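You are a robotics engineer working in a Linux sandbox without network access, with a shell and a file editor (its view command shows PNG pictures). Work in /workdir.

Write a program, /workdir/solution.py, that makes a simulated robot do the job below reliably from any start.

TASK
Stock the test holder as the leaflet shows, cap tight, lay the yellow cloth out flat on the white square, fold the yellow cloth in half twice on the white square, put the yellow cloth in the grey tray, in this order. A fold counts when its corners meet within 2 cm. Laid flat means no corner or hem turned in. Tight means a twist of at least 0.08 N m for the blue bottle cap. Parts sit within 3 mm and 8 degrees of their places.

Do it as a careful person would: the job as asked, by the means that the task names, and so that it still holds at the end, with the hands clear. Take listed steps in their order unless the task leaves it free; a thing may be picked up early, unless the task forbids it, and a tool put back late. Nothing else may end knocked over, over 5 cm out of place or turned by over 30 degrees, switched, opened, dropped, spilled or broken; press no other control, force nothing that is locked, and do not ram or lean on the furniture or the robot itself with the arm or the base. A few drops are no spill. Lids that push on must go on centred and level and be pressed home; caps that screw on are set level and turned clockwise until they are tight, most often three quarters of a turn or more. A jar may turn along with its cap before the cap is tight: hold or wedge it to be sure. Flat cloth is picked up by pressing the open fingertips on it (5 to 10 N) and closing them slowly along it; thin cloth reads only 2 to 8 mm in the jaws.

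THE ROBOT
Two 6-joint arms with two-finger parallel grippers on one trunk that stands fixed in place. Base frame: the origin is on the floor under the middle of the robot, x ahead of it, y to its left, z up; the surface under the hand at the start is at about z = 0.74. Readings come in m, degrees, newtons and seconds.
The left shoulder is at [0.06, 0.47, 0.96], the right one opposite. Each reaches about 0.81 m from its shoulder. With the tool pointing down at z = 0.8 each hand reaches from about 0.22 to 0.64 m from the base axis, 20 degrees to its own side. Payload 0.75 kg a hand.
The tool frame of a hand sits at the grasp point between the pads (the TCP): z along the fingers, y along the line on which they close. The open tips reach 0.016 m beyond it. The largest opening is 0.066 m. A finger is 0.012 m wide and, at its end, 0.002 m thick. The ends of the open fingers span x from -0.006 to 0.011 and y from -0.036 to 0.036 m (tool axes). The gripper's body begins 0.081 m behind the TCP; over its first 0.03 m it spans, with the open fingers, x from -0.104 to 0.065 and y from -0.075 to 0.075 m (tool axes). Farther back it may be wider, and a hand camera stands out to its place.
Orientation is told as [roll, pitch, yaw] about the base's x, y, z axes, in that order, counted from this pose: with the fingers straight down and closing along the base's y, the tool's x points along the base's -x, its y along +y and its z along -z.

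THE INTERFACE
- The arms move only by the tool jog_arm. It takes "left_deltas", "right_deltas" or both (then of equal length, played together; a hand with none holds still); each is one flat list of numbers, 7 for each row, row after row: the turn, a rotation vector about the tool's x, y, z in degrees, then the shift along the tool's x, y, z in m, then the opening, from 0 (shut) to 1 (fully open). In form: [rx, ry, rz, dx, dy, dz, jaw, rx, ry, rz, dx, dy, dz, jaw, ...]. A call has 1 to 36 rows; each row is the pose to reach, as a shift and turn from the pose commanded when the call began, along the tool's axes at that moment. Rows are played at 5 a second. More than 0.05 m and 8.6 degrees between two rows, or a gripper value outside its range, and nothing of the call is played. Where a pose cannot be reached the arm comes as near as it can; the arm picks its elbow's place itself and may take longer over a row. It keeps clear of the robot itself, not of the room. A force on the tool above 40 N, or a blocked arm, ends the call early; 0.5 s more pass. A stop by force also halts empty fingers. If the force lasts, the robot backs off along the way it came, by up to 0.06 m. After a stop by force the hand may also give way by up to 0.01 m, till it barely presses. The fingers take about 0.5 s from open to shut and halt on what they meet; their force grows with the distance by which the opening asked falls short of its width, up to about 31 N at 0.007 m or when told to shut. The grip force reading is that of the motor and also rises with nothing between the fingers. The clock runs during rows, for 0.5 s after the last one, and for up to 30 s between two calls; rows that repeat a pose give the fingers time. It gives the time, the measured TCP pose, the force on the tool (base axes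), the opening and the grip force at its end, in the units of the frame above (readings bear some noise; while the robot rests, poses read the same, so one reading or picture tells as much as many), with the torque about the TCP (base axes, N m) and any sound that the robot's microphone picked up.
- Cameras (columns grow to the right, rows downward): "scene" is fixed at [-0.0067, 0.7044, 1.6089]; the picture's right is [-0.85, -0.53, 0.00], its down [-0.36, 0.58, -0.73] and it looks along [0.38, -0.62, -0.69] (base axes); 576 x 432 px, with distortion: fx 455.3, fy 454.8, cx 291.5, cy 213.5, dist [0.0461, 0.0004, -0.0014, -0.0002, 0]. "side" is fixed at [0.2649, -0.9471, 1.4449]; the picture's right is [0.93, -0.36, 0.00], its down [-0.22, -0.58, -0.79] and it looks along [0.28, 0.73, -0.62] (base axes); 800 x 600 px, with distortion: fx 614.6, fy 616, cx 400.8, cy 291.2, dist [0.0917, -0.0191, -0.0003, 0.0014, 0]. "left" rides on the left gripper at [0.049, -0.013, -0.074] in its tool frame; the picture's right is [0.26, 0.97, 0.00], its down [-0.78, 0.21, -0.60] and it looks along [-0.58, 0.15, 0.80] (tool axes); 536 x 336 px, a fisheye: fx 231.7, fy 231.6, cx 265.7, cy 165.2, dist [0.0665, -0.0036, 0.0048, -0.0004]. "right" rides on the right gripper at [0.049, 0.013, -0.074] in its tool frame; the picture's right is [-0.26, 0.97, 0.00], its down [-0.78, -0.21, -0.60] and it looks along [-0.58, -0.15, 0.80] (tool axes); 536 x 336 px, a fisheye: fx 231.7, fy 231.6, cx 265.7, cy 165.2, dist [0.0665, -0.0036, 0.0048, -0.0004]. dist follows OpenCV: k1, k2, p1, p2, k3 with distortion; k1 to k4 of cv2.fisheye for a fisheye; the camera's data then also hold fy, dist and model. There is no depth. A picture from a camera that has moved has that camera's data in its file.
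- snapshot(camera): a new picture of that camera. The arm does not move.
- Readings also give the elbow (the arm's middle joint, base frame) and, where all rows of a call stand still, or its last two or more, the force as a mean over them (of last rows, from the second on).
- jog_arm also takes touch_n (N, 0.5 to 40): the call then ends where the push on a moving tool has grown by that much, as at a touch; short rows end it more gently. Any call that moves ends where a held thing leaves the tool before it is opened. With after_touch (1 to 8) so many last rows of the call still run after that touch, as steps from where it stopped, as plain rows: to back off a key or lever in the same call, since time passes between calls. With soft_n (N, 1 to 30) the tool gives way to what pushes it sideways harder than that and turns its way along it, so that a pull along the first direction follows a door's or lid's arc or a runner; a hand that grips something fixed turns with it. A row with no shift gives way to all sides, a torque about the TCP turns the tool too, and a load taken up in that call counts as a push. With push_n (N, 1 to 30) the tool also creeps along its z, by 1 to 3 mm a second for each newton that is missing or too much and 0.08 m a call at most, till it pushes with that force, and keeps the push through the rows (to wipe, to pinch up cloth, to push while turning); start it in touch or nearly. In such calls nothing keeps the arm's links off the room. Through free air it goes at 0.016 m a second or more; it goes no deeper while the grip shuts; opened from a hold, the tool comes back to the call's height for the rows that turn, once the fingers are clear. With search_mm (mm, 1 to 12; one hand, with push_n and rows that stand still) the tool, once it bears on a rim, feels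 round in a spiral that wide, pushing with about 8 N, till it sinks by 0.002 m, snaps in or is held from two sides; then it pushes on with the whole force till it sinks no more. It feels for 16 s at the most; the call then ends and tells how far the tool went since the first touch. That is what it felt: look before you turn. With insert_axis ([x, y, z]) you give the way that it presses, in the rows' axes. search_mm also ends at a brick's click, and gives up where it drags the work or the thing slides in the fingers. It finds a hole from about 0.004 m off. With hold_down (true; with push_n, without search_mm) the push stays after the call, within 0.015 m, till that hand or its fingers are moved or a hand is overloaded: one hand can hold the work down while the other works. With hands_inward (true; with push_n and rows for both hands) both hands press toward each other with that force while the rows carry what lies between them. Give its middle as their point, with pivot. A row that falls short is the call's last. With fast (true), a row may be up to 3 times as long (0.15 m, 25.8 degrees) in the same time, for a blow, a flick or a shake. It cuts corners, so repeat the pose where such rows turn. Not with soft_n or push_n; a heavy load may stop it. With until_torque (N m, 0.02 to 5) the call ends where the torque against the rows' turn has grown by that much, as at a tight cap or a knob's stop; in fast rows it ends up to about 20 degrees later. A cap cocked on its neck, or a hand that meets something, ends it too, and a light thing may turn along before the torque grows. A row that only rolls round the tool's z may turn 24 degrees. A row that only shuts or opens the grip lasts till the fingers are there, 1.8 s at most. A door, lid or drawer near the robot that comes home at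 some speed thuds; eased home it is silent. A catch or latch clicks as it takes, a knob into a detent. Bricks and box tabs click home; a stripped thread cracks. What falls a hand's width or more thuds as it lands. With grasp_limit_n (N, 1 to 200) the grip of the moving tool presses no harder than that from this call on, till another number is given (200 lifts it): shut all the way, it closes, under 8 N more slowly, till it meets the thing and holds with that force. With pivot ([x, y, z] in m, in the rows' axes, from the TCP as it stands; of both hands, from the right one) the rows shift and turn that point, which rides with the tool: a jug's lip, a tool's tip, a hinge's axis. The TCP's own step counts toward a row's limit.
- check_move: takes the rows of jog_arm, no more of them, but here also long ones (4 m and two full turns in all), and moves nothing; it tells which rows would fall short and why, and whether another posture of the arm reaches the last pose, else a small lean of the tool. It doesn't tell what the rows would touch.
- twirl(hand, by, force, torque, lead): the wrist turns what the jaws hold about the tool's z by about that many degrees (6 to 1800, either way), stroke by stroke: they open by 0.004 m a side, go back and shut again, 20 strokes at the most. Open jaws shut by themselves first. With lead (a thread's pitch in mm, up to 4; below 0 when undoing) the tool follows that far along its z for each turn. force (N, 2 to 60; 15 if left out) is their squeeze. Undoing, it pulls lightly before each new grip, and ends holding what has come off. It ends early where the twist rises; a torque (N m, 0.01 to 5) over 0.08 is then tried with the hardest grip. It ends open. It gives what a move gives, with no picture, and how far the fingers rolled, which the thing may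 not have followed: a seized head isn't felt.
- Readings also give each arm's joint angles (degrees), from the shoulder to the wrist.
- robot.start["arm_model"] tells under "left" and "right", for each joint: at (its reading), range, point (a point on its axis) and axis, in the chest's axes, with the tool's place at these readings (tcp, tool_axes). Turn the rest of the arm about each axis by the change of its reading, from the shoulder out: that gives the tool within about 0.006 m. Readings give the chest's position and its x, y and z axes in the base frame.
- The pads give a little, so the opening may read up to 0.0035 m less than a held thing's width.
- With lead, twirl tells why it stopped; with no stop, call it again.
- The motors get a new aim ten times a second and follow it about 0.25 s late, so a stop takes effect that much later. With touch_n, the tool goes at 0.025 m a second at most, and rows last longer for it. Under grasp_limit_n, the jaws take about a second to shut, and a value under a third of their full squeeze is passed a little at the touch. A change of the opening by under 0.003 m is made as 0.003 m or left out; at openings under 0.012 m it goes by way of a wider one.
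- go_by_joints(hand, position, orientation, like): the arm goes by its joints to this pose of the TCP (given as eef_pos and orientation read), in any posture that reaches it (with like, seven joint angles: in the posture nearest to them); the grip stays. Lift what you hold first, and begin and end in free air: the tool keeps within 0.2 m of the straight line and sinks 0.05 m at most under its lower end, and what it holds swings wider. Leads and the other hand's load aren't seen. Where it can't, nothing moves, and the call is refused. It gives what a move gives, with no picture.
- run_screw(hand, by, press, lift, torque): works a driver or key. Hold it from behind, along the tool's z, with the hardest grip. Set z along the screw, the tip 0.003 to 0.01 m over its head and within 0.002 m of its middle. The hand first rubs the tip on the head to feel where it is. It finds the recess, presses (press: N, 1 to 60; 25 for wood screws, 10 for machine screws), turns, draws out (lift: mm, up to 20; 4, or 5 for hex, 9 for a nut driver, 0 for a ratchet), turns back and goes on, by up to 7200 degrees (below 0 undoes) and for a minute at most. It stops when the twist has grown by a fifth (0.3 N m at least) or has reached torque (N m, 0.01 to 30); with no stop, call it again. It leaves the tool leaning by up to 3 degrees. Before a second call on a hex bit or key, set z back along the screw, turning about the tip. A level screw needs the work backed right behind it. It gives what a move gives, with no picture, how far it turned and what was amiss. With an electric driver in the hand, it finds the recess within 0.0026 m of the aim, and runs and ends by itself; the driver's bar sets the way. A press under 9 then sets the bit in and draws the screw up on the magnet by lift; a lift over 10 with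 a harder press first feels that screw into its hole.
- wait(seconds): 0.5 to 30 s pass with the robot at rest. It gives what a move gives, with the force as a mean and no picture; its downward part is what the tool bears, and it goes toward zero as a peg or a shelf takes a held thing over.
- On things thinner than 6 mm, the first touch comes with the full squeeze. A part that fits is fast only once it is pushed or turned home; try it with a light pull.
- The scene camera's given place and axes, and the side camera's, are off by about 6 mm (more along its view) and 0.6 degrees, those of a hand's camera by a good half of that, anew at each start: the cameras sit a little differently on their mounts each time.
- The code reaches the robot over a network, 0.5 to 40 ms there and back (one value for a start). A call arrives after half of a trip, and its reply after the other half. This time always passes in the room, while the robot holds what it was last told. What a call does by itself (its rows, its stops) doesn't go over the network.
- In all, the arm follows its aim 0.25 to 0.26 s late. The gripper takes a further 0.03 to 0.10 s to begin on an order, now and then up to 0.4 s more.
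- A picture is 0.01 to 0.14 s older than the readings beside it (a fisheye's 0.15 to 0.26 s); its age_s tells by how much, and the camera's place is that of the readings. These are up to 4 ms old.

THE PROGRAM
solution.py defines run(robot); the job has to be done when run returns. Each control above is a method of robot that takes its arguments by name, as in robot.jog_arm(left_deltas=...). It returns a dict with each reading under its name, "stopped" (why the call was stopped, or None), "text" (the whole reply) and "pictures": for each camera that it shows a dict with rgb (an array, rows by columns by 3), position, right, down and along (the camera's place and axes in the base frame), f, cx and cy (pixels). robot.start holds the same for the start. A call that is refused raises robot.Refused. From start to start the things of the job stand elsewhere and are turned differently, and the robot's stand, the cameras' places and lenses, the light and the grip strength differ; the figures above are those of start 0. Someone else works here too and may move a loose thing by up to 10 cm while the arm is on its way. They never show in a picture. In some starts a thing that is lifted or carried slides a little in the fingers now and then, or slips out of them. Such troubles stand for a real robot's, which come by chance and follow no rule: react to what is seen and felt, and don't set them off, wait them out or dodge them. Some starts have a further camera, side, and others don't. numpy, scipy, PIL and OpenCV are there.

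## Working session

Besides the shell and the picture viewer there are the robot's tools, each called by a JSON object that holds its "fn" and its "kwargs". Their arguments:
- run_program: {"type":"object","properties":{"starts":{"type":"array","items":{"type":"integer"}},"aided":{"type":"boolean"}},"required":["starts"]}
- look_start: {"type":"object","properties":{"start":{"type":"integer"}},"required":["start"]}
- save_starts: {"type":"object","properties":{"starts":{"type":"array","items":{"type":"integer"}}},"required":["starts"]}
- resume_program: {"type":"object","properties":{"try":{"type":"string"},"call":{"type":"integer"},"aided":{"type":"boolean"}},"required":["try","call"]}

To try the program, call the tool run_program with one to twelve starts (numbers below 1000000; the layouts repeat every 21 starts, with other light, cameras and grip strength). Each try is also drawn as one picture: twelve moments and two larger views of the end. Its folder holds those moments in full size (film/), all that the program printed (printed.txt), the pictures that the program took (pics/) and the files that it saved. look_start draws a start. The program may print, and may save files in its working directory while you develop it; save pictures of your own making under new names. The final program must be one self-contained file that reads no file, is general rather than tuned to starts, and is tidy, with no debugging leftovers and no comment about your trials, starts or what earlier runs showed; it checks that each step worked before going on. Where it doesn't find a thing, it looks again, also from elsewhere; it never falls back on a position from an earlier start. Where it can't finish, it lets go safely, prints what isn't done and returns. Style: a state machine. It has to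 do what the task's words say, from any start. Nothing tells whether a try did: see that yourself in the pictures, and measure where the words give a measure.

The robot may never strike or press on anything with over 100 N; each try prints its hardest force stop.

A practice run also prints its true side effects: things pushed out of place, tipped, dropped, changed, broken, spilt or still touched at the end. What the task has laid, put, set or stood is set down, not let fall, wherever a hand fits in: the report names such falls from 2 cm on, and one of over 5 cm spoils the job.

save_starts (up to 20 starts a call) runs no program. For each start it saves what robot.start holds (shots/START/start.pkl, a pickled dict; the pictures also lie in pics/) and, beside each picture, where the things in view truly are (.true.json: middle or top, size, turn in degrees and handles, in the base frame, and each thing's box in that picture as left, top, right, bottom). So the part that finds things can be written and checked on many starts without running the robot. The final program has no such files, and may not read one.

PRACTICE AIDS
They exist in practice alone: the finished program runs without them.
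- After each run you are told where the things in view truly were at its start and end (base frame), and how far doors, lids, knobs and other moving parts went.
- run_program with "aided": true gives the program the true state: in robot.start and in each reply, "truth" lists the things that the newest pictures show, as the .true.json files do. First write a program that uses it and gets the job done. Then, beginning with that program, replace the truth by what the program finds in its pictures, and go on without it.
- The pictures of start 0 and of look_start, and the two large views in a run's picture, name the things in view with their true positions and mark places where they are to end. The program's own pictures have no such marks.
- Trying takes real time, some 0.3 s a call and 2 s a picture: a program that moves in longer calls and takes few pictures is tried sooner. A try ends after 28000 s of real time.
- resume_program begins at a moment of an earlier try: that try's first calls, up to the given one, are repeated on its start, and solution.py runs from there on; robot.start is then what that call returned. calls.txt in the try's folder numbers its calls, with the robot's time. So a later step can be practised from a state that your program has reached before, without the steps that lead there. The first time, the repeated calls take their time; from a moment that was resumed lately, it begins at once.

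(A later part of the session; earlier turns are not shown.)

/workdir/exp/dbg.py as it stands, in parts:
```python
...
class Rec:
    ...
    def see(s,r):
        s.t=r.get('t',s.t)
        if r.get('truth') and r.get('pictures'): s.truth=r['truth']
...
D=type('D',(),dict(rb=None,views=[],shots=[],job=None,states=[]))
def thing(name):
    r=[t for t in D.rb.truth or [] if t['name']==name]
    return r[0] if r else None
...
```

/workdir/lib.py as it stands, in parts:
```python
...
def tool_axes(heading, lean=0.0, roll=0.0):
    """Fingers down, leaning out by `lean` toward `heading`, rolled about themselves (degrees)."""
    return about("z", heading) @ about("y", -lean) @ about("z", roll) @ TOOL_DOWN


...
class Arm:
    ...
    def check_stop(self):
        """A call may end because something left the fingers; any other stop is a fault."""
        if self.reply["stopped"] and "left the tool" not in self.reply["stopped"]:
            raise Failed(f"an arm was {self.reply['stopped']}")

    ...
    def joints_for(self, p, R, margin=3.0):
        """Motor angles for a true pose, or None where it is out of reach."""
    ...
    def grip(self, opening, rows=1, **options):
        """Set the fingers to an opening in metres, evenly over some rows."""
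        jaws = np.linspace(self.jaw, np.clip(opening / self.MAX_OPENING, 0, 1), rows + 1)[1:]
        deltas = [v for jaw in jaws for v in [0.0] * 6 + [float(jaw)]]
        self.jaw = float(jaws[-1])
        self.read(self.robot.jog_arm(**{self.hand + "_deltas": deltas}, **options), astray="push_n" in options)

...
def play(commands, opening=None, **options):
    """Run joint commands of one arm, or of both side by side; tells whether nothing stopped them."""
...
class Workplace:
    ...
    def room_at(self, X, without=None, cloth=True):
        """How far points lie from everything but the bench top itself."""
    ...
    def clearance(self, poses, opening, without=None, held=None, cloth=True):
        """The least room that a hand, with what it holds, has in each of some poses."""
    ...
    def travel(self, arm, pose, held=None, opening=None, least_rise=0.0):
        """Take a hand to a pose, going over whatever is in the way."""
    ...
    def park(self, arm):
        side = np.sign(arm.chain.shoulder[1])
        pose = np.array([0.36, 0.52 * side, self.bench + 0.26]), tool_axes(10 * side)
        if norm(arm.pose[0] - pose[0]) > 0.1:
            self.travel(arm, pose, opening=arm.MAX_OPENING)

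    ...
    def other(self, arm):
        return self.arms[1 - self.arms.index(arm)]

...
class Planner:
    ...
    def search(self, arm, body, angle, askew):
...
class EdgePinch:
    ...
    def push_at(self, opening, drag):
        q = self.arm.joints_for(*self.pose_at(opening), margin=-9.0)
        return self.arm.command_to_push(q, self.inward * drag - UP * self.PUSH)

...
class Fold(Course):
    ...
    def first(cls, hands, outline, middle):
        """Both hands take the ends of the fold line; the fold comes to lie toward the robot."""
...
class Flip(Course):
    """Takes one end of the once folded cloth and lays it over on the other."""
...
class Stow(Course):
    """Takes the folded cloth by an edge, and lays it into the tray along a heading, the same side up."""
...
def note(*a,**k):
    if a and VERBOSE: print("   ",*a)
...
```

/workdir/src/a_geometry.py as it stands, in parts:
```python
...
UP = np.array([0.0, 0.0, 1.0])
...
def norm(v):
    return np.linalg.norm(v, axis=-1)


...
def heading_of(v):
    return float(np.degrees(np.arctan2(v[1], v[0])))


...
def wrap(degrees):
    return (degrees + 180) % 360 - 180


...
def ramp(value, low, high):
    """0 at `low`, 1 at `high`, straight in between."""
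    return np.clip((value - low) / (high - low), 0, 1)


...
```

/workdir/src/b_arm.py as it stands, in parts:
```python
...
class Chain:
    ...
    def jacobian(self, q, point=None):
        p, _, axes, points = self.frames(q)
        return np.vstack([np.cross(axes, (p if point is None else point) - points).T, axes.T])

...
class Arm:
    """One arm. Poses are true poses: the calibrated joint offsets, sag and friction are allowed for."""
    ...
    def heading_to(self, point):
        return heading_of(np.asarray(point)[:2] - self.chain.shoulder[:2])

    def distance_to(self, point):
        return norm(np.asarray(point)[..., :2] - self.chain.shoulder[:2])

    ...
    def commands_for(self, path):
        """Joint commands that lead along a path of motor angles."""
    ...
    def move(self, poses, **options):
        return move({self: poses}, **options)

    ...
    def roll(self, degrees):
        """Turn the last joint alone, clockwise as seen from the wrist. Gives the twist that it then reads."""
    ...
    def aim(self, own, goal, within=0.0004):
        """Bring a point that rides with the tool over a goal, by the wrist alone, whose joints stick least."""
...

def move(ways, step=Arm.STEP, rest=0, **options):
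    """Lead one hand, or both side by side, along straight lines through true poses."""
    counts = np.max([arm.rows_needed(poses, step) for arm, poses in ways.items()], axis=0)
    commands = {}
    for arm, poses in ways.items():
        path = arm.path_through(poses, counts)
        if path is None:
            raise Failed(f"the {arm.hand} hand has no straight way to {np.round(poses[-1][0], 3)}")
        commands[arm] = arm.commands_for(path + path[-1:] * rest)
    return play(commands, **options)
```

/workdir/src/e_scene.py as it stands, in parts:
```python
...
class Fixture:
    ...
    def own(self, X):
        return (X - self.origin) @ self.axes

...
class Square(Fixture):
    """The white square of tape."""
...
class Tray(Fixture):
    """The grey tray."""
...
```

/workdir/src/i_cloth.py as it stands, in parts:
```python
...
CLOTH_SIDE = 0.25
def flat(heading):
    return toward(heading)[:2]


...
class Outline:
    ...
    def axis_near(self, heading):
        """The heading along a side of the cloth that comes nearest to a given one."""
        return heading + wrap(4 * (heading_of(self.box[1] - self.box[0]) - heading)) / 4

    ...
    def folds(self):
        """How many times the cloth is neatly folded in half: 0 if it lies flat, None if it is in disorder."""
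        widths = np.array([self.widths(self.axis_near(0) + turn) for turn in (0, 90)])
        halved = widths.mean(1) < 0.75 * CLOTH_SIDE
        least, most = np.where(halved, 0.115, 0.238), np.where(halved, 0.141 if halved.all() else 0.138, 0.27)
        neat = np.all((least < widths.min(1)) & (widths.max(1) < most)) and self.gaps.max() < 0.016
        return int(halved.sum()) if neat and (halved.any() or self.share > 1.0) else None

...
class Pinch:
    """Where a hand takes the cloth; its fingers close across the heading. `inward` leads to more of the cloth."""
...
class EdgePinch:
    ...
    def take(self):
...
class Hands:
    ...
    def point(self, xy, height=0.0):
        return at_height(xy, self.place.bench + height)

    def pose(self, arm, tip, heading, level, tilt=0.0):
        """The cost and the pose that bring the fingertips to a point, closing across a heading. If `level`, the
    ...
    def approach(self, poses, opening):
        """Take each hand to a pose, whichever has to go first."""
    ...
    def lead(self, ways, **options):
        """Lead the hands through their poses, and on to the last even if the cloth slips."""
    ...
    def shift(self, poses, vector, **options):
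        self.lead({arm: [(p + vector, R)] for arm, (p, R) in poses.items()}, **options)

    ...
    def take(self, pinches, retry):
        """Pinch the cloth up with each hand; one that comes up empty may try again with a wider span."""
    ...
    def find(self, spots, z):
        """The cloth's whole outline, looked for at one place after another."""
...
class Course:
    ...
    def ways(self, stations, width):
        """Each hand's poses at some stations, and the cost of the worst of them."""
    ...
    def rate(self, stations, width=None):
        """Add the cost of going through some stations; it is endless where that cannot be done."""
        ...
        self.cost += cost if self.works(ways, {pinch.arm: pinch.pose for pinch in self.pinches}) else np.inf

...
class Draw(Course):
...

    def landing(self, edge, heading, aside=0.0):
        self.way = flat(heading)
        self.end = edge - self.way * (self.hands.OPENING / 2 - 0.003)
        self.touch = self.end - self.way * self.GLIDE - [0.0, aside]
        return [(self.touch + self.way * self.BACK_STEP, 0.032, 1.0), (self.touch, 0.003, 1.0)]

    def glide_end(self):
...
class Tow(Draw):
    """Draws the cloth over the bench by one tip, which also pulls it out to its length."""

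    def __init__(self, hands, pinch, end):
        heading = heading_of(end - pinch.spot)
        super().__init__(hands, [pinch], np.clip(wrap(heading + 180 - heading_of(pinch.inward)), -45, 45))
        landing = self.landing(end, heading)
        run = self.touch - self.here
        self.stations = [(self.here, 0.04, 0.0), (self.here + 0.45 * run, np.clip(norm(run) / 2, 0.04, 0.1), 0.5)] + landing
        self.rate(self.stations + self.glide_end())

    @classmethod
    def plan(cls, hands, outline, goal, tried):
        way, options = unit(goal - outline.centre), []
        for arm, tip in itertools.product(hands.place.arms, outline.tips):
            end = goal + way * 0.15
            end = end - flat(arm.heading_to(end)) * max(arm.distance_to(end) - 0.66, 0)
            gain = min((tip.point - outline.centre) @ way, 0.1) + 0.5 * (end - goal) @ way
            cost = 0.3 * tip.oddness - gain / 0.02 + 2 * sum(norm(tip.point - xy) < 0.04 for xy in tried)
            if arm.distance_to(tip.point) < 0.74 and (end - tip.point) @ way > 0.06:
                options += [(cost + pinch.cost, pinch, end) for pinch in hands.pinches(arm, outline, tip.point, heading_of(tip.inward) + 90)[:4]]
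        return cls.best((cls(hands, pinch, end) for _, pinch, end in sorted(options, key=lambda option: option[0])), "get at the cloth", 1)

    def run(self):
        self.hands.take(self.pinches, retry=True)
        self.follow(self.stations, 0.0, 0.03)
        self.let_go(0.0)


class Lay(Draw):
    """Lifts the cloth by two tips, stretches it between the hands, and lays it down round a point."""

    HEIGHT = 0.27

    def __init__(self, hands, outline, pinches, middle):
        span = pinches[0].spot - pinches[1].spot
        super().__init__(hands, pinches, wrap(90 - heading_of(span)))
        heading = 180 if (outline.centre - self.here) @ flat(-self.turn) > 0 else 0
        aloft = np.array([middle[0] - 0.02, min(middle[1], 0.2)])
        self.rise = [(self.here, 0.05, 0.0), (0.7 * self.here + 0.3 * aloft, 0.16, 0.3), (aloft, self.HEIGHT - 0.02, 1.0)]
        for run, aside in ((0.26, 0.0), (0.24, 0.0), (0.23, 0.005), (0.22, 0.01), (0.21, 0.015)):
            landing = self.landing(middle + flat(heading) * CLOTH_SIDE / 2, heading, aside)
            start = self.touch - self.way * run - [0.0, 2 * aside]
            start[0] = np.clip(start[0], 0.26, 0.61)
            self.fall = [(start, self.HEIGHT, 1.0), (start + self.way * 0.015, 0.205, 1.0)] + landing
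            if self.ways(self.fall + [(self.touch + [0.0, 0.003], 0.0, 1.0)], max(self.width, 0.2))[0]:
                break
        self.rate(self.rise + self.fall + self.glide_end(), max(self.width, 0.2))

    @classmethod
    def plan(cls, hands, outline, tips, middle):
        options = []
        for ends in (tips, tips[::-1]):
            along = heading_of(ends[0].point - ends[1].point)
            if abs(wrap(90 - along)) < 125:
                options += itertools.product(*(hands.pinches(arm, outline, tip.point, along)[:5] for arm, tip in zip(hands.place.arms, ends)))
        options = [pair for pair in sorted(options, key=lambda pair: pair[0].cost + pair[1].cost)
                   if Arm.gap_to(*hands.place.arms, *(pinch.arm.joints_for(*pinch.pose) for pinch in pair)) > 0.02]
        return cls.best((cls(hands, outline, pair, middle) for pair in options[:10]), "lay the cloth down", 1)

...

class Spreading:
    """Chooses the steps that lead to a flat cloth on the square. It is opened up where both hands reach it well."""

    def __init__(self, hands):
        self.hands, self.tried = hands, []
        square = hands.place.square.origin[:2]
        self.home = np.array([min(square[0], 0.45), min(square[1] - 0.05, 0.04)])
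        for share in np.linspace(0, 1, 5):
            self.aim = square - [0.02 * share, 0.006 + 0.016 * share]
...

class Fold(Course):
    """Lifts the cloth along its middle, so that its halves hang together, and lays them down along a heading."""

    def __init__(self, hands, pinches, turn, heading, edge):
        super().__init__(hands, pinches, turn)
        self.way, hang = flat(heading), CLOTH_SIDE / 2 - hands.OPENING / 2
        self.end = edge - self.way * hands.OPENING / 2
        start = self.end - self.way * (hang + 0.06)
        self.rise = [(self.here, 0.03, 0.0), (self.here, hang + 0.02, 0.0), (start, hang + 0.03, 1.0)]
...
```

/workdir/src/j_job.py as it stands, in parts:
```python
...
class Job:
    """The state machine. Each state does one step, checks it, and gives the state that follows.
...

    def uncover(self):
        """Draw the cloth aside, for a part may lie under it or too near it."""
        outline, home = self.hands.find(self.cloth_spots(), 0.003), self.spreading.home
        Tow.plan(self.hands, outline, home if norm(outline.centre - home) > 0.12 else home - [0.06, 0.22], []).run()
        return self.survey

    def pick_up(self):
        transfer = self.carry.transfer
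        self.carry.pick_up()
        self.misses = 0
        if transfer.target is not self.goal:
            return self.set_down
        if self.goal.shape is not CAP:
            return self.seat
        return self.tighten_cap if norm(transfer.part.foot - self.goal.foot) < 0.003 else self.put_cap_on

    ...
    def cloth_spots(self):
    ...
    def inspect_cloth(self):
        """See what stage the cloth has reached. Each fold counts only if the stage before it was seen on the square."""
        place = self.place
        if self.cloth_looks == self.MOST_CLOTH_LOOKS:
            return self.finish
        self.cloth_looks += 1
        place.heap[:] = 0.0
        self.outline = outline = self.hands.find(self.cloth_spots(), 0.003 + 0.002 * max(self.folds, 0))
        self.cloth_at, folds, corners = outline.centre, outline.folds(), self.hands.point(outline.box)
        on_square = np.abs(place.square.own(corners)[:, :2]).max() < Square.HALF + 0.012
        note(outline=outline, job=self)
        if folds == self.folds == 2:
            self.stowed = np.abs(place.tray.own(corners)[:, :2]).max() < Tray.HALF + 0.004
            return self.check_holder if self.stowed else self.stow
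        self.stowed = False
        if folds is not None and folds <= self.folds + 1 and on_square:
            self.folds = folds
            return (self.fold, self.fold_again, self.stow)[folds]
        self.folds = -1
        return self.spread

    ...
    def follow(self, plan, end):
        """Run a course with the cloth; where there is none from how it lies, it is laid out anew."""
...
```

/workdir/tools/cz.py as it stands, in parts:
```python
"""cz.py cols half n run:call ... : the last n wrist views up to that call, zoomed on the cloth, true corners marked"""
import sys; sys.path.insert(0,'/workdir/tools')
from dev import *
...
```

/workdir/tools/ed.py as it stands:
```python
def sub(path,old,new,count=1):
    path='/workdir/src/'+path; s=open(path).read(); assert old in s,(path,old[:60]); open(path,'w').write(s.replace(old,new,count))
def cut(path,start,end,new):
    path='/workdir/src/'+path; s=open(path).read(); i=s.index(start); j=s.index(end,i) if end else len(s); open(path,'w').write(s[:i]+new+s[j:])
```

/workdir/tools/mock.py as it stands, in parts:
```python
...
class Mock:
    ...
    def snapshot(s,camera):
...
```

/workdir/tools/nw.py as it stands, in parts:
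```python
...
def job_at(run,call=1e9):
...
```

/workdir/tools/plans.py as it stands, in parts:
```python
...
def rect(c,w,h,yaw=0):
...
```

```bash
cd /workdir; cp -r src /tmp/src_before_slide; cat > /tmp/e.py <<'E'
import sys; sys.path.insert(0,'/workdir/tools')
from ed import *
sub('b_arm.py','''def move(ways, step=Arm.STEP, rest=0, **options):
    """Lead one hand, or both side by side, along straight lines through true poses."""''','''def move(ways, step=Arm.STEP, rest=0, force=np.zeros(3), **options):
    """Lead one hand, or both side by side, along straight lines through true poses, maybe pushing with a force."""''')
sub('b_arm.py','''        commands[arm] = arm.commands_for(path + path[-1:] * rest)
''','''        commands[arm] = [command + arm.GIVE * (force @ arm.chain.jacobian(command)[:3])
                         for command in arm.commands_for(path + path[-1:] * rest)]
''')
f='i_cloth.py'
sub(f,'''    def landing(self, edge, heading, aside=0.0):''','''    def landing(self, edge, heading):''')
sub(f,'''self.way * self.GLIDE - [0.0, aside]''','''self.way * self.GLIDE''')
cut(f,'class Lay(Draw):','    @classmethod\n    def plan(cls, hands, outline, tips','''class Lay(Draw):
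    """Lifts the cloth by two tips, stretches it between the hands, and lays it down toward the robot or away from it."""

    HEIGHT = 0.27

    def __init__(self, hands, outline, pinches, home):
        span = pinches[0].spot - pinches[1].spot
        super().__init__(hands, pinches, wrap(90 - heading_of(span)))
        heading = 180 if (outline.centre - self.here) @ flat(-self.turn) > 0 else 0
        self.middle = np.array([hands.place.square.origin[0] - 0.055, home[1]]) if heading else home
        aloft = home - [0.02, 0.0]
        self.rise = [(self.here, 0.05, 0.0), (0.7 * self.here + 0.3 * aloft, 0.16, 0.3), (aloft, self.HEIGHT - 0.02, 1.0)]
        landing = self.landing(self.middle + flat(heading) * CLOTH_SIDE / 2, heading)
        for run in (0.26, 0.24, 0.23, 0.22, 0.21):
            start = self.touch - self.way * run
            start[0] = np.clip(start[0], 0.26, 0.61)
            self.fall = [(start, self.HEIGHT, 1.0), (start + self.way * 0.015, 0.205, 1.0)] + landing
            if self.ways(self.fall, max(self.width, 0.2))[0]:
                break
        self.rate(self.rise + self.fall + self.glide_end(), max(self.width, 0.2))

''')
sub(f,'def plan(cls, hands, outline, tips, middle):','def plan(cls, hands, outline, tips, home):')
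sub(f,'cls(hands, outline, pair, middle) for pair','cls(hands, outline, pair, home) for pair')
sub(f,'''    def __init__(self, hands, pinch, end):
        heading = heading_of(end - pinch.spot)
        super().__init__(hands, [pinch], np.clip(wrap(heading + 180 - heading_of(pinch.inward)), -45, 45))
''','''    def __init__(self, hands, pinch, end):
        heading = heading_of(end - pinch.spot)
        super().__init__(hands, [pinch], np.clip(wrap(heading + 180 - heading_of(pinch.inward)), -45, 45))
        self.middle = end - flat(heading) * 0.14
''')
cut(f,'class Spreading:','class Fold(Course):','''class Lift(Course):
    """Lifts the heaped cloth clear of everything and sets it down elsewhere."""

    def __init__(self, hands, pinch, middle):
        super().__init__(hands, [pinch], 0.0)
        self.middle, arm = middle, pinch.arm
        over = [xy - flat(arm.heading_to(xy)) * max(arm.distance_to(xy) - 0.6, 0) for xy in (self.here, middle)]
        self.stations = [(self.here, 0.1, 0.0), (over[0], 0.3, 0.0), (over[1], 0.3, 0.0), (middle, 0.04, 0.0)]
        self.rate(self.stations)

    @classmethod
    def plan(cls, hands, outline, middle):
        pinches = [pinch for arm in hands.place.arms for pinch in hands.pinches(arm, outline, outline.centre, arm.heading_to(outline.centre))]
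        return cls.best((cls(hands, pinch, middle) for pinch in sorted(pinches, key=lambda pinch: pinch.cost)), "lift the cloth", 1)

    def run(self):
        self.hands.take(self.pinches, retry=False)
        self.follow(self.stations, 0.0, 0.03)
        self.hands.lead(self.ways([(self.middle, 0.1, 0.0)], 0.0)[0], step=0.012, opening=Arm.MAX_OPENING)


class Slide(Course):
    """Presses the fingertips on a corner of the open cloth and draws it over the bench, which pulls its hems out.
    The cloth swings in behind the fingers as a trailer does."""

    INSIDE, PUSH, DRAG, TRAIL = 0.02, 4.5, 2.5, 0.22
    HALF_DIAGONAL = CLOTH_SIDE / np.sqrt(2)

    def __init__(self, hands, pinch, end, turn, middle):
        super().__init__(hands, [pinch], turn)
        self.end, self.middle = end, middle
        self.rate([(end, 0.0, 1.0), (end, 0.06, 1.0)])

    @classmethod
    def options(cls, hands, tip, outward, aim, least):
        """The slides by a corner, each with a cost for what it leaves to be done."""
        place, spot = hands.place, tip.point - flat(outward) * cls.INSIDE
        for swerve, run in itertools.product(np.arange(-24, 25, 4), np.arange(least, 0.2, 0.005)):
            turn = swerve - 2 * np.degrees(np.arctan(np.tan(np.radians(swerve / 2)) * np.exp(-run / cls.TRAIL)))
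            end, diagonals = spot + run * flat(outward + swerve), np.array([flat(outward + turn + side) for side in (0, 90)])
            middle = end - diagonals[0] * (cls.HALF_DIAGONAL - cls.INSIDE)
            short, long = np.sort(np.abs(diagonals @ (aim - middle)))
            cost = short / 0.01 + 3 * ramp(long, 0.003, 0.025) + (long + run) / 0.1 + abs(wrap(4 * (outward + turn - 45))) / 12
            yield cost + abs(swerve) / 20, spot, end, turn, middle, middle + cls.HALF_DIAGONAL * np.vstack([diagonals, -diagonals])

    @classmethod
    def plan(cls, hands, outline, aim, tried):
        place, options, least = hands.place, [], 0.02 if outline.folds() == 0 else 0.085
        for tip in (tip for tip in outline.tips if tip.oddness < 0.8):
            flaws = 2 * tip.oddness + 8 * any(norm(tip.point - xy) < 0.07 for xy in tried) if least > 0.02 else 0.0
            outward = outline.axis_near(heading_of(-tip.inward) - 45) + 45
            options += [(cost + flaws, *rest) for cost, *rest in cls.options(hands, tip, outward, aim, least)]

        def courses():
            for _, spot, end, turn, middle, corners in sorted(options, key=lambda option: option[0]):
                arm = min(place.arms, key=lambda arm: max(arm.distance_to(spot), arm.distance_to(end)))
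                hems = hands.point(np.linspace(corners, np.roll(corners, 1, 0), 8), 0.008)
                if (max(arm.distance_to(spot), arm.distance_to(end)) < 0.72 and place.room_at(hems, cloth=False).min() > 0
                        and place.square.own(hems)[..., 0].min() > -Square.HALF - 0.04):
                    for heading in arm.heading_to((spot + end) / 2) + np.array([0, 30, -30]):
                        yield cls(hands, Pinch(hands, arm, spot, heading, spot - end), end, turn, middle)

        return cls.best(itertools.islice(courses(), 90), "slide the cloth", 1)

    def run(self):
        hands, pinch = self.hands, self.pinches[0]
        hands.place.park(hands.place.other(pinch.arm))
        hands.approach({pinch.arm: (pinch.pose[0] + UP * 0.05, pinch.pose[1])}, 0.004)
        hands.shift({pinch.arm: pinch.pose}, UP * 0.003, step=0.015)
        hands.shift({pinch.arm: pinch.pose}, 0.0, force=-UP * self.PUSH)
        hands.lead(self.ways([(self.end, 0.0, 1.0)], 0.0)[0], step=0.01, force=-UP * self.PUSH - pinch.inward * self.DRAG)
        note("slid", (hands.tip(pinch.arm) - hands.point(self.end)) * 1e3)
        hands.lead(self.ways([(self.end, 0.015, 1.0), (self.end, 0.06, 1.0)], 0.0)[0], step=0.025)


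class Spreading:
    """Chooses the steps that lead to a flat cloth on the square. It is opened up at a home where both hands reach
    it well, and slid from there to its aim."""

    def __init__(self, hands):
        self.hands, self.tried, self.shares = hands, [], []
        square = hands.place.square.origin[:2]
        for share in np.linspace(0, 1, 5):
            self.aim = square - [0.02 * share, 0.006 + 0.016 * share]
            if hands.pose(hands.place.arms[1], hands.point(self.aim - [0.0, 0.1]), 90, True)[1]:
                break
        self.home = np.array([min(square[0] + 0.015, 0.45), min(self.aim[1] - 0.06, 0.04)])

    def slide(self, outline):
        """A slide, for as long as the cloth is nearly flat and slides do it good."""
        gains = len(self.shares) < 2 or outline.share > self.shares[-2] + 0.02
        if outline.share > 0.8 and abs(outline.axis_near(0)) < 25 and (gains or outline.folds() == 0 and len(self.shares) < 8):
            with contextlib.suppress(NoWay):
                return Slide.plan(self.hands, outline, self.aim, self.tried)

    def lay(self, outline):
        """The likeliest way to lay the cloth out by one of its hems."""
        best = np.inf, None
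        for cost, *tips in outline.hems(self.tried)[:5] if norm(outline.centre - self.home) < 0.13 or outline.share > 0.6 else ():
            if cost > min(best[0] - 1, 7):
                break
            with contextlib.suppress(Failed):
                lay = Lay.plan(self.hands, outline, tips, self.home)
                best = min(best, (cost + 0.4 * lay.cost, lay), key=lambda option: option[0])
        return best[1]

    def fetch(self, outline):
        """A way to bring the cloth home: it is lifted off the tray, or drawn over the bench."""
        middle = self.home if norm(outline.centre - self.home) > 0.05 else self.home + [0.0, 0.08]
        if np.abs(self.hands.place.tray.own(self.hands.point(outline.centre))[:2]).max() < Tray.HALF + 0.03:
            return Lift.plan(self.hands, outline, middle)
        return Tow.plan(self.hands, outline, middle, self.tried)

    def step(self, outline):
        """Do the next step. Gives where the cloth should then be."""
        course = self.slide(outline) or self.lay(outline) or self.fetch(outline)
        note(course=course)
        self.shares = self.shares + [outline.share] if isinstance(course, Slide) else []
        self.tried += [pinch.spot for pinch in course.pinches]
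        course.run()
        self.tried = [self.hands.tip(pinch.arm)[:2] for pinch in course.pinches]
        return course.middle


''')
f='j_job.py'
cut(f,'    def uncover(self):','    def pick_up(self):','''    def uncover(self):
        """Lift the cloth aside, for a part may lie under it or too near it."""
        place, outline = self.place, self.hands.find(self.cloth_spots(), 0.003)
        spots = [self.spreading.home + [x, y] for x in (-0.07, 0.0) for y in (-0.1, -0.05, 0.0, 0.05, 0.1)]
        things = [outline.centre, place.tray.origin[:2]] + [part.middle[:2] for part in place.loose]
        self.cloth_at = max(spots, key=lambda spot: norm(np.array(things) - spot).min())
        Lift.plan(self.hands, outline, self.cloth_at).run()
        return self.survey

''')
cut(f,'        self.cloth_at, folds, corners =','        if folds is not None and','''        self.cloth_at, folds, hems = outline.centre, outline.folds(), self.hands.point(outline.border)
        on_square = np.abs(place.square.own(hems)[:, :2]).max() < Square.HALF + (0.01 if folds else 0.0)
        note(outline=outline, job=self)
        if folds == self.folds == 2:
            self.stowed = np.abs(place.tray.own(hems)[:, :2]).max() < Tray.HALF + 0.006
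            return self.check_holder if self.stowed else self.stow
        self.stowed = False
''')
E
python3 /tmp/e.py; python3 tools/build.py; sed -n '/^class Fixture/,/^class Tray/p' src/e_scene.py; sed -n '/^class Square/,/^class /p;' src/e_scene.py | head -30; sed -n '/^def at_height/,/^def frame/p' src/a_geometry.py
```

```text
class Fixture:
    """A flat thing on the bench: its origin at the bench's height, and its axes."""

    def __init__(self, origin, axes):
        self.origin, self.axes = np.array(origin, float), axes

    def moved(self, p, R):
        return type(self)(p + R @ self.origin, R @ self.axes)

    def place(self, own):
        return self.origin + np.asarray(own) @ self.axes.T

    def own(self, X):
        return (X - self.origin) @ self.axes

    def border(self, half_x, half_y, z):
        """Points along the sides of a rectangle round the origin, and the sides' directions."""
        corners = np.array([[-half_x, -half_y, z], [half_x, -half_y, z], [half_x, half_y, z], [-half_x, half_y, z]])
        sides, share = np.roll(corners, -1, 0) - corners, np.linspace(0.08, 0.92, 16)
        points = corners[:, None] + sides[:, None] * share[:, None]
        return self.place(points.reshape(-1, 3)), np.repeat(unit(sides), len(share), 0) @ self.axes.T

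    def fit(self, views, freedoms, others=(), **options):
        p, R, met = fit_motion(views, lambda view, p, R: self.moved(p, R).lines(view, others), self.origin, freedoms, **options)
        return self.moved(p, R), met

    @classmethod
    def find(cls, views, whiteness, z, grid=BENCH_GRID):
        """The best fitting one in some views, or None."""
        freedoms = shifts(*np.diag([0.01, 0.01, 0.005])) + turns(UP * 5)
        found = [cls(at_height(xy, z), about("z", yaw + flip)).fit(nearest_views(views, at_height(xy, z)), freedoms,
                                                                    reaches=(0.01, 0.007, 0.004, 0.002, 0.001))
                 for xy, yaw in grid.match(whiteness, cls.pattern, cls.REACH, cls.YAWS, 3) for flip in cls.FLIPS]
        best, met = max(found, key=lambda pair: pair[1], default=(None, 0.0))
        return best if met > 0.4 else None


class Square(Fixture):
    """The white square of tape."""

    HALF, TAPE = 0.15, 0.01
    REACH, YAWS, FLIPS = 0.24, range(-45, 45, 5), [0]

    @classmethod
    def pattern(cls, x, y):
        off = np.abs(np.maximum(x, y) - cls.HALF)
        return (off < 0.005) * 1.0 - ((off > 0.015) & (off < 0.025))

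    def lines(self, view, others):
        points, tangents = self.border(self.HALF, self.HALF, 0.0)
        seen = view.sees(points)
        return [(points[seen], tangents[seen], self.TAPE)]


class Tray(Fixture):
class Square(Fixture):
    """The white square of tape."""

    HALF, TAPE = 0.15, 0.01
    REACH, YAWS, FLIPS = 0.24, range(-45, 45, 5), [0]

    @classmethod
    def pattern(cls, x, y):
        off = np.abs(np.maximum(x, y) - cls.HALF)
        return (off < 0.005) * 1.0 - ((off > 0.015) & (off < 0.025))

    def lines(self, view, others):
        points, tangents = self.border(self.HALF, self.HALF, 0.0)
        seen = view.sees(points)
        return [(points[seen], tangents[seen], self.TAPE)]


class Tray(Fixture):
def at_height(xy, z):
    xy = np.asarray(xy, float)[..., :2]
    return np.concatenate([xy, np.broadcast_to(z, xy.shape[:-1])[..., None]], -1)


def ramp(value, low, high):
    """0 at `low`, 1 at `high`, straight in between."""
    return np.clip((value - low) / (high - low), 0, 1)


def frame_around(axis):
```

```bash
cd /workdir; cat > /tmp/e.py <<'E'
import sys; sys.path.insert(0,'/workdir/tools')
from ed import *
sub('j_job.py','Square.HALF + (0.01 if folds else 0.0)','Square.HALF + (0.012 if folds else 0.007)')
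E
python3 /tmp/e.py
cat > exp/x1.py <<'E'

# ---- batch experiment
ST=int(re.search(r'start(\d+)',os.getcwd()).group(1)) if 'start' in os.getcwd() else 0; T0=time.time()
CLOTH_ONLY={38:'0a',41:'1a',42:'0b',51:'1b',34:'1a',89:'0b',59:'1b',62:'0a'}; VAR={**CLOTH_ONLY,22:'1b',29:'1a',23:'1b',39:'1a'}.get(ST,'1b')
def minutes(): return (time.time()-T0)/60
if ST in CLOTH_ONLY:
    def _choose(self):
        W=self.place; W.loose=[b for b in W.loose if b.middle[1]<-0.17 or b.middle[0]>0.66]; return self.inspect_cloth
    _choose.__name__='choose_part'; Job.choose_part=_choose; Job.stocked=property(lambda s:bool(s.place.goals))
def _check(self):
    print('STOWED',round(minutes(),1)); self.folds=-1; return self.spread
_check.__name__='check_holder'; Job.check_holder=_check
def rel(label,arms,origin,way):
    rb=D.rb; t=rb.tag; rb.tag='snap '+label
    for a in arms[::-1]: rb.snapshot(camera=a.hand)
    rb.tag=t; c=thing('yellow cloth'); a=arms[0]; H=D.job.hands
    if not c: print('    ',label,'no truth'); return
    C=np.array(c['own_corners']); n=np.array([-way[1],way[0]]); f=lambda X:mm([(X[:2]-origin)@way,(X[:2]-origin)@n,X[2]-.74])
    print('    ',label,len(rb.log),'tip',f(H.tip(a)),round(a.opening*1e3,1),'top',mm(c['top_z']-.74),'corners',*[f(x) for x in C],'max',mm(max(norm(x-y) for x in C for y in C)))
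def watch(hands,arm,target):
    W=hands.place
    for d in (0.2,0.24,0.28,0.32,0.36,0.4):
        for h in (-55,-70,-90):
            p=hands.point(target+flat(h)*d,0.085); R=tool_axes(h+180,12)
            if arm.joints_for(p,R) is not None and W.clearance([(p,R)],0.066,cloth=False)[0]>0.012:
                with contextlib.suppress(Failed): W.travel(arm,(p,R),opening=0.066); return
def close_to(P,goal):
    arm=P.arm
    while not play({arm:[P.push_at(o,P.DRAG) for o in np.r_[np.linspace(arm.opening,goal,2+int(max(arm.opening-goal,0)/0.004))[1:],goal]]},goal):
        arm.check_stop(); arm.jaw=arm.opening/arm.MAX_OPENING
def take(P,see=lambda label:None,before=lambda:None):
    hands,arm=P.hands,P.arm; hands.place.park(hands.place.other(arm))
    hands.approach({arm:(P.pose[0]+UP*0.06,P.pose[1])},P.span); before(); hands.shift({arm:P.pose},UP*0.004,step=0.015)
    play({arm:[P.push_at(P.span,0.0)]}); see('down'); close_to(P,0.026); see('26'); close_to(P,0.013); see('13')
    if VAR[0]=='0': close_to(P,0.0); arm.grip(0.0,rows=2)
    else:
        play({arm:[P.push_at(0.006,P.DRAG)]},0.0,grasp_limit_n=7); arm.grip(0.0,rows=4)
    see('shut')
def unlimit(arm): arm.grip(arm.jaw*arm.MAX_OPENING,grasp_limit_n=200)
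def flip_init(self,hands,pinch,edge,length,turn):
    _flip_init(self,hands,pinch,edge,length,turn); self.edge,self.length=edge,length
_flip_init=Flip.__init__; Flip.__init__=flip_init
def flip_run(self):
    hands,P=self.hands,self.pinches[0]; arm=P.arm; other=hands.place.other(arm); way=P.inward[:2]; far=self.edge+way*self.length; n=np.array([-way[1],way[0]])
    print('   VAR',VAR,'length',mm(self.length)); see=lambda label:rel(label,[arm,other],far,way); own=lambda label:rel(label,[arm],far,way)
    take(P,own,lambda:watch(hands,other,far)); self.follow(self.over,0.0,0.015); see('over')
    end=far-way*(P.INSIDE+self.SHORT); go=lambda S,**k:hands.lead(self.ways(S,0.0)[0],**k); s=P.sense
    if VAR[1]=='a':
        self.follow(self.down,0.0,0.012); see('landed'); go(self.leave[:1],opening=self.OPENING); see('opened'); go(self.leave[1:3],step=0.008); go(self.leave[3:],step=0.02)
    else:
        self.follow(self.down[:2]+[(end,0.015,0.0,2*s)],0.0,0.012); see('landed'); go([(end-way*0.02,0.02,0.0,2*s)],step=0.008,opening=0.06); see('opened'); go([(end-way*0.005,0.07,0.0,2*s)],step=0.02)
    unlimit(arm); see('released')
    for k,off in enumerate((0.0,0.032)):
        a=far+n*off-way*0.063
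        for share in (0.0,0.5,1.0):
            S=[(a-way*0.035,0.07,0.0,0.0),(a-way*0.035,0.02,0.0,0.0),(a,0.013,0.0,0.0),(a,0.002,0.0,0.0),(a+way*0.031,0.002,share,0.0),(a+way*0.031,0.07,share,4*s)]
            if self.ways(S,0.0)[0]: break
        else: print('no stroke'); continue
        go(S[:1],opening=0.004); go(S[1:3],step=0.012); own('hover'); go(S[3:4],step=0.012); go(S[3:4],force=-UP*3.5); go(S[4:5],step=0.003,force=-UP*3.5+P.inward*1.0,opening=0.066,rest=1); own('spread'); go(S[5:],step=0.02); see(f'stroke{k}')
Flip.run=flip_run
def stow_run(self):
    hands,P=self.hands,self.pinches[0]; arm=P.arm; tray=hands.place.tray.origin[:2]
    take(P); self.follow(self.rise,0.0,0.012); rel('rise',[arm],P.spot,P.inward[:2]); self.follow(self.carry,0.0,0.025); rel('carried',[arm],tray,flat(-90)); self.follow(self.fall,0.0,0.012)
    hands.lead(self.ways(self.leave[:1],0.0)[0],opening=0.04,rest=3); hands.lead(self.ways(self.leave[1:],0.0)[0],step=0.015); unlimit(arm); rel('left',[arm],tray,flat(-90))
Stow.run=stow_run
def fold_run(self):
    hands=self.hands; arms=hands.place.arms; see=lambda label:rel(label,arms[:1],self.here,flat(0)); print('     spots',[mm(p.spot) for p in self.pinches],'true',mm(np.array(thing('yellow cloth')['own_corners'])[:,:2]))
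    hands.take(self.pinches,retry=False); print('     tips',[mm(hands.tip(a)[:2]-p.spot) for a,p in zip(arms,self.pinches)]); self.follow(self.rise,self.width+0.004,0.02); see('hang'); self.follow(self.fall,self.width+0.004,0.018); see('landed')
    hands.lead(self.ways(self.leave[:1],self.width+0.004)[0],opening=0.02); hands.lead(self.ways(self.leave[1:],self.width+0.004)[0],step=0.012); see('left')
Fold.run=fold_run
E
echo "J.surveys>=6 or S=='spread' and minutes()>32 or minutes()>41" > exp/stop.txt
python3 tools/build.py; cat > /tmp/t.py <<'E'
import sys,time; sys.path.insert(0,'/workdir/tools')
from nw import *
from plans import rect,cost
def mm(x): return (np.array(x)*1e3).round().astype(int).tolist()
for run in ['045_start0','045_start13','045_start11','045_start15']:
    J=job_at(run); W=J.place; W.loose=[]; W.heap[:]=0; W.seated=list(W.goals); H=J.hands; S=J.spreading
    print(run,'aim',mm(S.aim),'home',mm(S.home))
    O=rect(S.home,.256,.256); near=[t for t in O.tips if t.point[0]<O.centre[0]]; far=[t for t in O.tips if t.point[0]>O.centre[0]]
    for tips in (near,far):
        t=time.time()
        try: L=Lay.plan(H,O,tips,S.home)
        except Failed as e: print('  no lay'); continue
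        print('  lay',round(L.cost,1),L.way.round(),mm(L.middle),'start',mm(L.fall[0][0]),round(time.time()-t,1))
        c=L.middle-L.way*0.015; O2=rect(c,.226,.256); tried=[L.end+[0,s] for s in (.11,-.11)]; yaw=0
        for k in range(4):
            t=time.time(); C=Slide.plan(H,O2,S.aim,tried); yaw+=C.turn
            print('     slide',C.pinches[0].arm.hand,mm(C.here),mm(C.end),round(C.turn),'miss',mm(C.middle-S.aim),round(C.cost,1),round(time.time()-t,1))
            O2=rect(C.middle,.258,.258,yaw); tried=[C.end]
            if np.abs(W.square.own(H.point(O2.border))[:,:2]).max()<.157: print('     fold',cost(lambda:Fold.first(H,O2,S.aim))); break
    print('  lift',cost(lambda:Lift.plan(H,rect(W.tray.origin[:2],.13,.13),S.home)))
E
python3 /tmp/t.py
```

```text
045_start0 aim [480, 37] home [450, -23]
  lay 0.5 [-1.  0.] [425, -23] start [610, -23] 1.4
     slide left [538, 90] [598, 150] 0 miss [7, 2] 0.2 0.1
     fold 0.6
  lay 0.5 [1. 0.] [450, -23] start [260, -23] 0.8
     slide left [532, 90] [592, 150] 0 miss [1, 2] 0.2 0.1
     fold 0.5
  lift -1.3r
045_start13 aim [439, 85] home [450, 25]
  lay 0.5 [-1.  0.] [384, 25] start [604, 25] 1.1
     slide left [498, 138] [558, 198] 0 miss [8, 2] 0.2 0.1
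     fold 0.6
  lay 0.5 [1. 0.] [450, 25] start [260, 25] 0.9
     slide left [336, 138] [276, 198] 0 miss [-53, 2] 0.3 0.1
     slide right [500, -26] [525, -51] 0 miss [-26, -25] 0.2 0.1
     slide left [528, 174] [549, 195] 0 miss [-1, -1] 0.2 0.1
     fold 0.5
  lift -1.2r
045_start11 aim [436, 186] home [450, 40]
  lay 0.5 [-1.  0.] [381, 40] start [601, 40] 1.1
     slide left [494, 152] [593, 251] 0 miss [46, -46] 0.2 0.1
     slide left [368, 254] [326, 296] 0 miss [0, 0] 0.4 0.1
     fold 0.9
  lay 0.6 [1. 0.] [450, 40] start [260, 40] 0.8
     slide left [336, 152] [262, 226] 0 miss [-64, -70] 0.3 0.1
     slide left [486, 230] [549, 293] 0 miss [2, -3] 0.2 0.1
     fold 0.8
  lift -1.3r
045_start15 aim [413, 267] home [448, 40]
  lay 0.5 [-1.  0.] [378, 40] start [598, 40] 1.2
     slide left [492, 152] [619, 279] 0 miss [95, -99] 0.2 0.1
     slide left [394, 282] [299, 377] 0 miss [-4, -1] 0.4 0.1
     fold 2.9
  lay 1.4 [1. 0.] [448, 40] start [260, 40] 0.8
     slide left [336, 152] [258, 230] 0 miss [-44, -148] 0.3 0.2
     slide left [484, 232] [576, 324] 0 miss [52, -54] 0.2 0.1
     slide left [350, 326] [301, 375] 0 miss [-2, -3] 0.5 0.1
     fold 2.8
  lift -1.4r
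```

```bash
cd /workdir; cat tools/mock.py; cat tools/dev.py | head -30
```

```text
"""dry run of solution.py on a kinematic mock: mock.py start [shots spec ...]"""
import sys,os,pickle,copy,types,numpy as np,cv2
sys.path.insert(0,'/workdir'); import lib; from lib import *
class Refused(Exception): pass
class Mock:
    Refused=Refused
    def __init__(s,st,masks):
        c=pickle.load(open(f'/workdir/cal/w{st}.pkl','rb')); s.start=c['start']; s.bench=c['bench']; s.t=0; s.masks=masks; s.k=0; s.shut=False
        s.E=Estimate(); s.A={h:Arm(s,h) for h in HANDS}; s.C={h:Camera(s.A[h],s.start['pictures'][h],s.E) for h in HANDS}; s.E.x=c['x'][:24].copy()
        for h in HANDS: s.A[h].offsets=s.E[h+' joints']
        s.cmd={h:s.A[h].q.copy() for h in HANDS}; s.jaw={h:1.0 for h in HANDS}; s.mingap=1
    def reply(s):
        r=dict(t=round(s.t,1),stopped=None,text='',pictures={})
        for h,a in s.A.items():
            q=s.cmd[h]+a.lag(s.cmd[h],0); p,R=a.chain.pose(q+a.offsets); low=s.bench-(p+R@[0.004,0,0.016])[2]
            if low>0: q=a.joints_for(p+UP*low,R,margin=-20)
            a.q=q; p,R=a.chain.pose(q); r.update({h+'_eef_pos':p,h+'_orientation':to_angles(R),h+'_joint angles':np.insert(np.degrees(q),2,0),h+'_opening':max(s.jaw[h]*.066,.002),h+'_gripper_force':20*(s.jaw[h]==0),h+'_wrist_force':[0,0,0],h+'_torque':[0,0,0]})
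        return r
    def ik(s,h,p,R):
        q=s.A[h].chain.posture(p,R); assert q is not None,('unreachable',h,p); return q
    def jog_arm(s,**kw):
        for h in HANDS:
            if h+'_deltas' in kw:
                d=np.reshape(kw[h+'_deltas'],(-1,7)); assert len(d)<=36; e=np.diff(np.vstack([np.zeros(7),d]),axis=0); assert norm(e[:,3:6]).max()<=0.05,e
                p,R=s.A[h].chain.pose(s.cmd[h]); s.cmd[h]=s.ik(h,p+R@d[-1,3:6],R@rotation(np.radians(d[-1,:3])))
                if s.jaw[h]==0 and d[-1,6]>0: s.shut=True
                s.jaw[h]=d[-1,6]
        s.t+=0.5+0.2*len(d); r=s.reply(); s.mingap=min(s.mingap,Arm.gap_to(*s.A.values(),*[a.q for a in s.A.values()])); return r
    def go_by_joints(s,hand,position,orientation,like): s.cmd[hand]=s.ik(hand,np.array(position),from_angles(orientation)); s.t+=2; return s.reply()
    def wait(s,seconds): s.t+=seconds; return s.reply()
    def snapshot(s,camera):
        r=s.reply()
        if s.shut: s.k=min(s.k+1,len(s.masks)-1); s.shut=False
        if camera in HANDS:
            a,c=s.A[camera],s.C[camera]; p,R=a.chain.pose(a.q); pic=dict(s.start['pictures'][camera]); M=R@c.told[0]
            pic.update(position=p+R@c.told[1],right=M[:,0],down=M[:,1],along=M[:,2]); v=View(c,pic)
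            rays=v.rays(np.stack(np.meshgrid(np.arange(536),np.arange(336)),-1)); X=v.t+rays*((s.bench-v.t[2])/np.minimum(rays[...,2:],-1e-3))
            m=CLOTH_GRID.read(s.masks[s.k],X)[...,None]; pic['rgb']=(m*[200,165,35]+(1-m)*[72,128,92]).astype(np.uint8); r['pictures']={camera:pic}
        return r
def rect(c,w,h,yaw=0):
    o=(at_height(CLOTH_GRID.xy-c,0)@about('z',yaw))[...,:2]; return (np.abs(o)<[w/2,h/2]).all(-1)
def shots(run): return [np.pad(x["mask"],((CLOTH_GRID.shape[0]-len(x["mask"]),0),(0,0))) for x in pickle.load(open(f"/workdir/runs/{run}/shots.pkl","rb"))]
if __name__=='__main__':
    st=int(sys.argv[1]); masks=eval(sys.argv[2]); d=f'/tmp/mock/start{st}'; os.makedirs(d,exist_ok=True); os.chdir(d)
    m=types.ModuleType('sol'); sys.modules['sol']=m; exec(compile(open('/workdir/solution.py').read(),'solution.py','exec'),m.__dict__)
    rb=Mock(st,masks); out=sys.stdout; m.run(rb); sys.stdout=out; print(open('out.txt').read().replace('\n    true None','')); print('min gap',rb.mingap)
import sys,pickle,types,re,time; sys.path.insert(0,'/workdir'); sys.path.insert(0,'/workdir/tools')
from lib import *
from mont import mont
np.set_printoptions(precision=2,suppress=True,linewidth=190)
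def base(s):
    rb=types.SimpleNamespace(start=s); A={h:Arm(rb,h) for h in HANDS}; E=Estimate()
    return A,E,{h:Camera(A[h],s['pictures'][h],E) for h in HANDS}
def load(run):
    s,log=pickle.load(open(f'/workdir/runs/{run}/log.pkl','rb'))
    for n,kw,r,tag in log:
        for p in r.get('pictures',{}).values(): p['rgb']=cv2.imdecode(p['rgb'],1)
    return s,log
def views_of(log,A,C):
    V=[]
    for k,(n,kw,r,tag) in enumerate(log):
        if 't' in r:
            for a in A.values(): a.read(r)
        if n=='snapshot' and kw['camera'] in HANDS:
            c=kw['camera']; v=View(C[c],r['pictures'][c]); v.name=c
            v.tag=tag; v.k=k+1; v.truth=r.get('truth'); V.append(v)
    return V
def start_of(run): return int(re.search(r'start(\d+)',run).group(1))
def cal_views(run):
    s,log=load(run); c=pickle.load(open(f'/workdir/cal/{"w" if int(run[:3])>11 else ""}{start_of(run)}.pkl','rb'))
    A,E,C=base(c['start']); E.x,E.cov=c['x'][:24],c['cov'][:24,:24]
    for h in HANDS: A[h].offsets=E[h+' joints']
    return c['start'],A,E,C,views_of(log,A,C)
def crop(v,X,half=0.05,size=300):
    c=v.pixels(X); r=half/norm(np.array(X)-v.t)*v.lens.focal[0]; s=size/2/r
    Mx=np.array([[-s,0,size/2+s*c[0]],[0,-s,size/2+s*c[1]]])
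```

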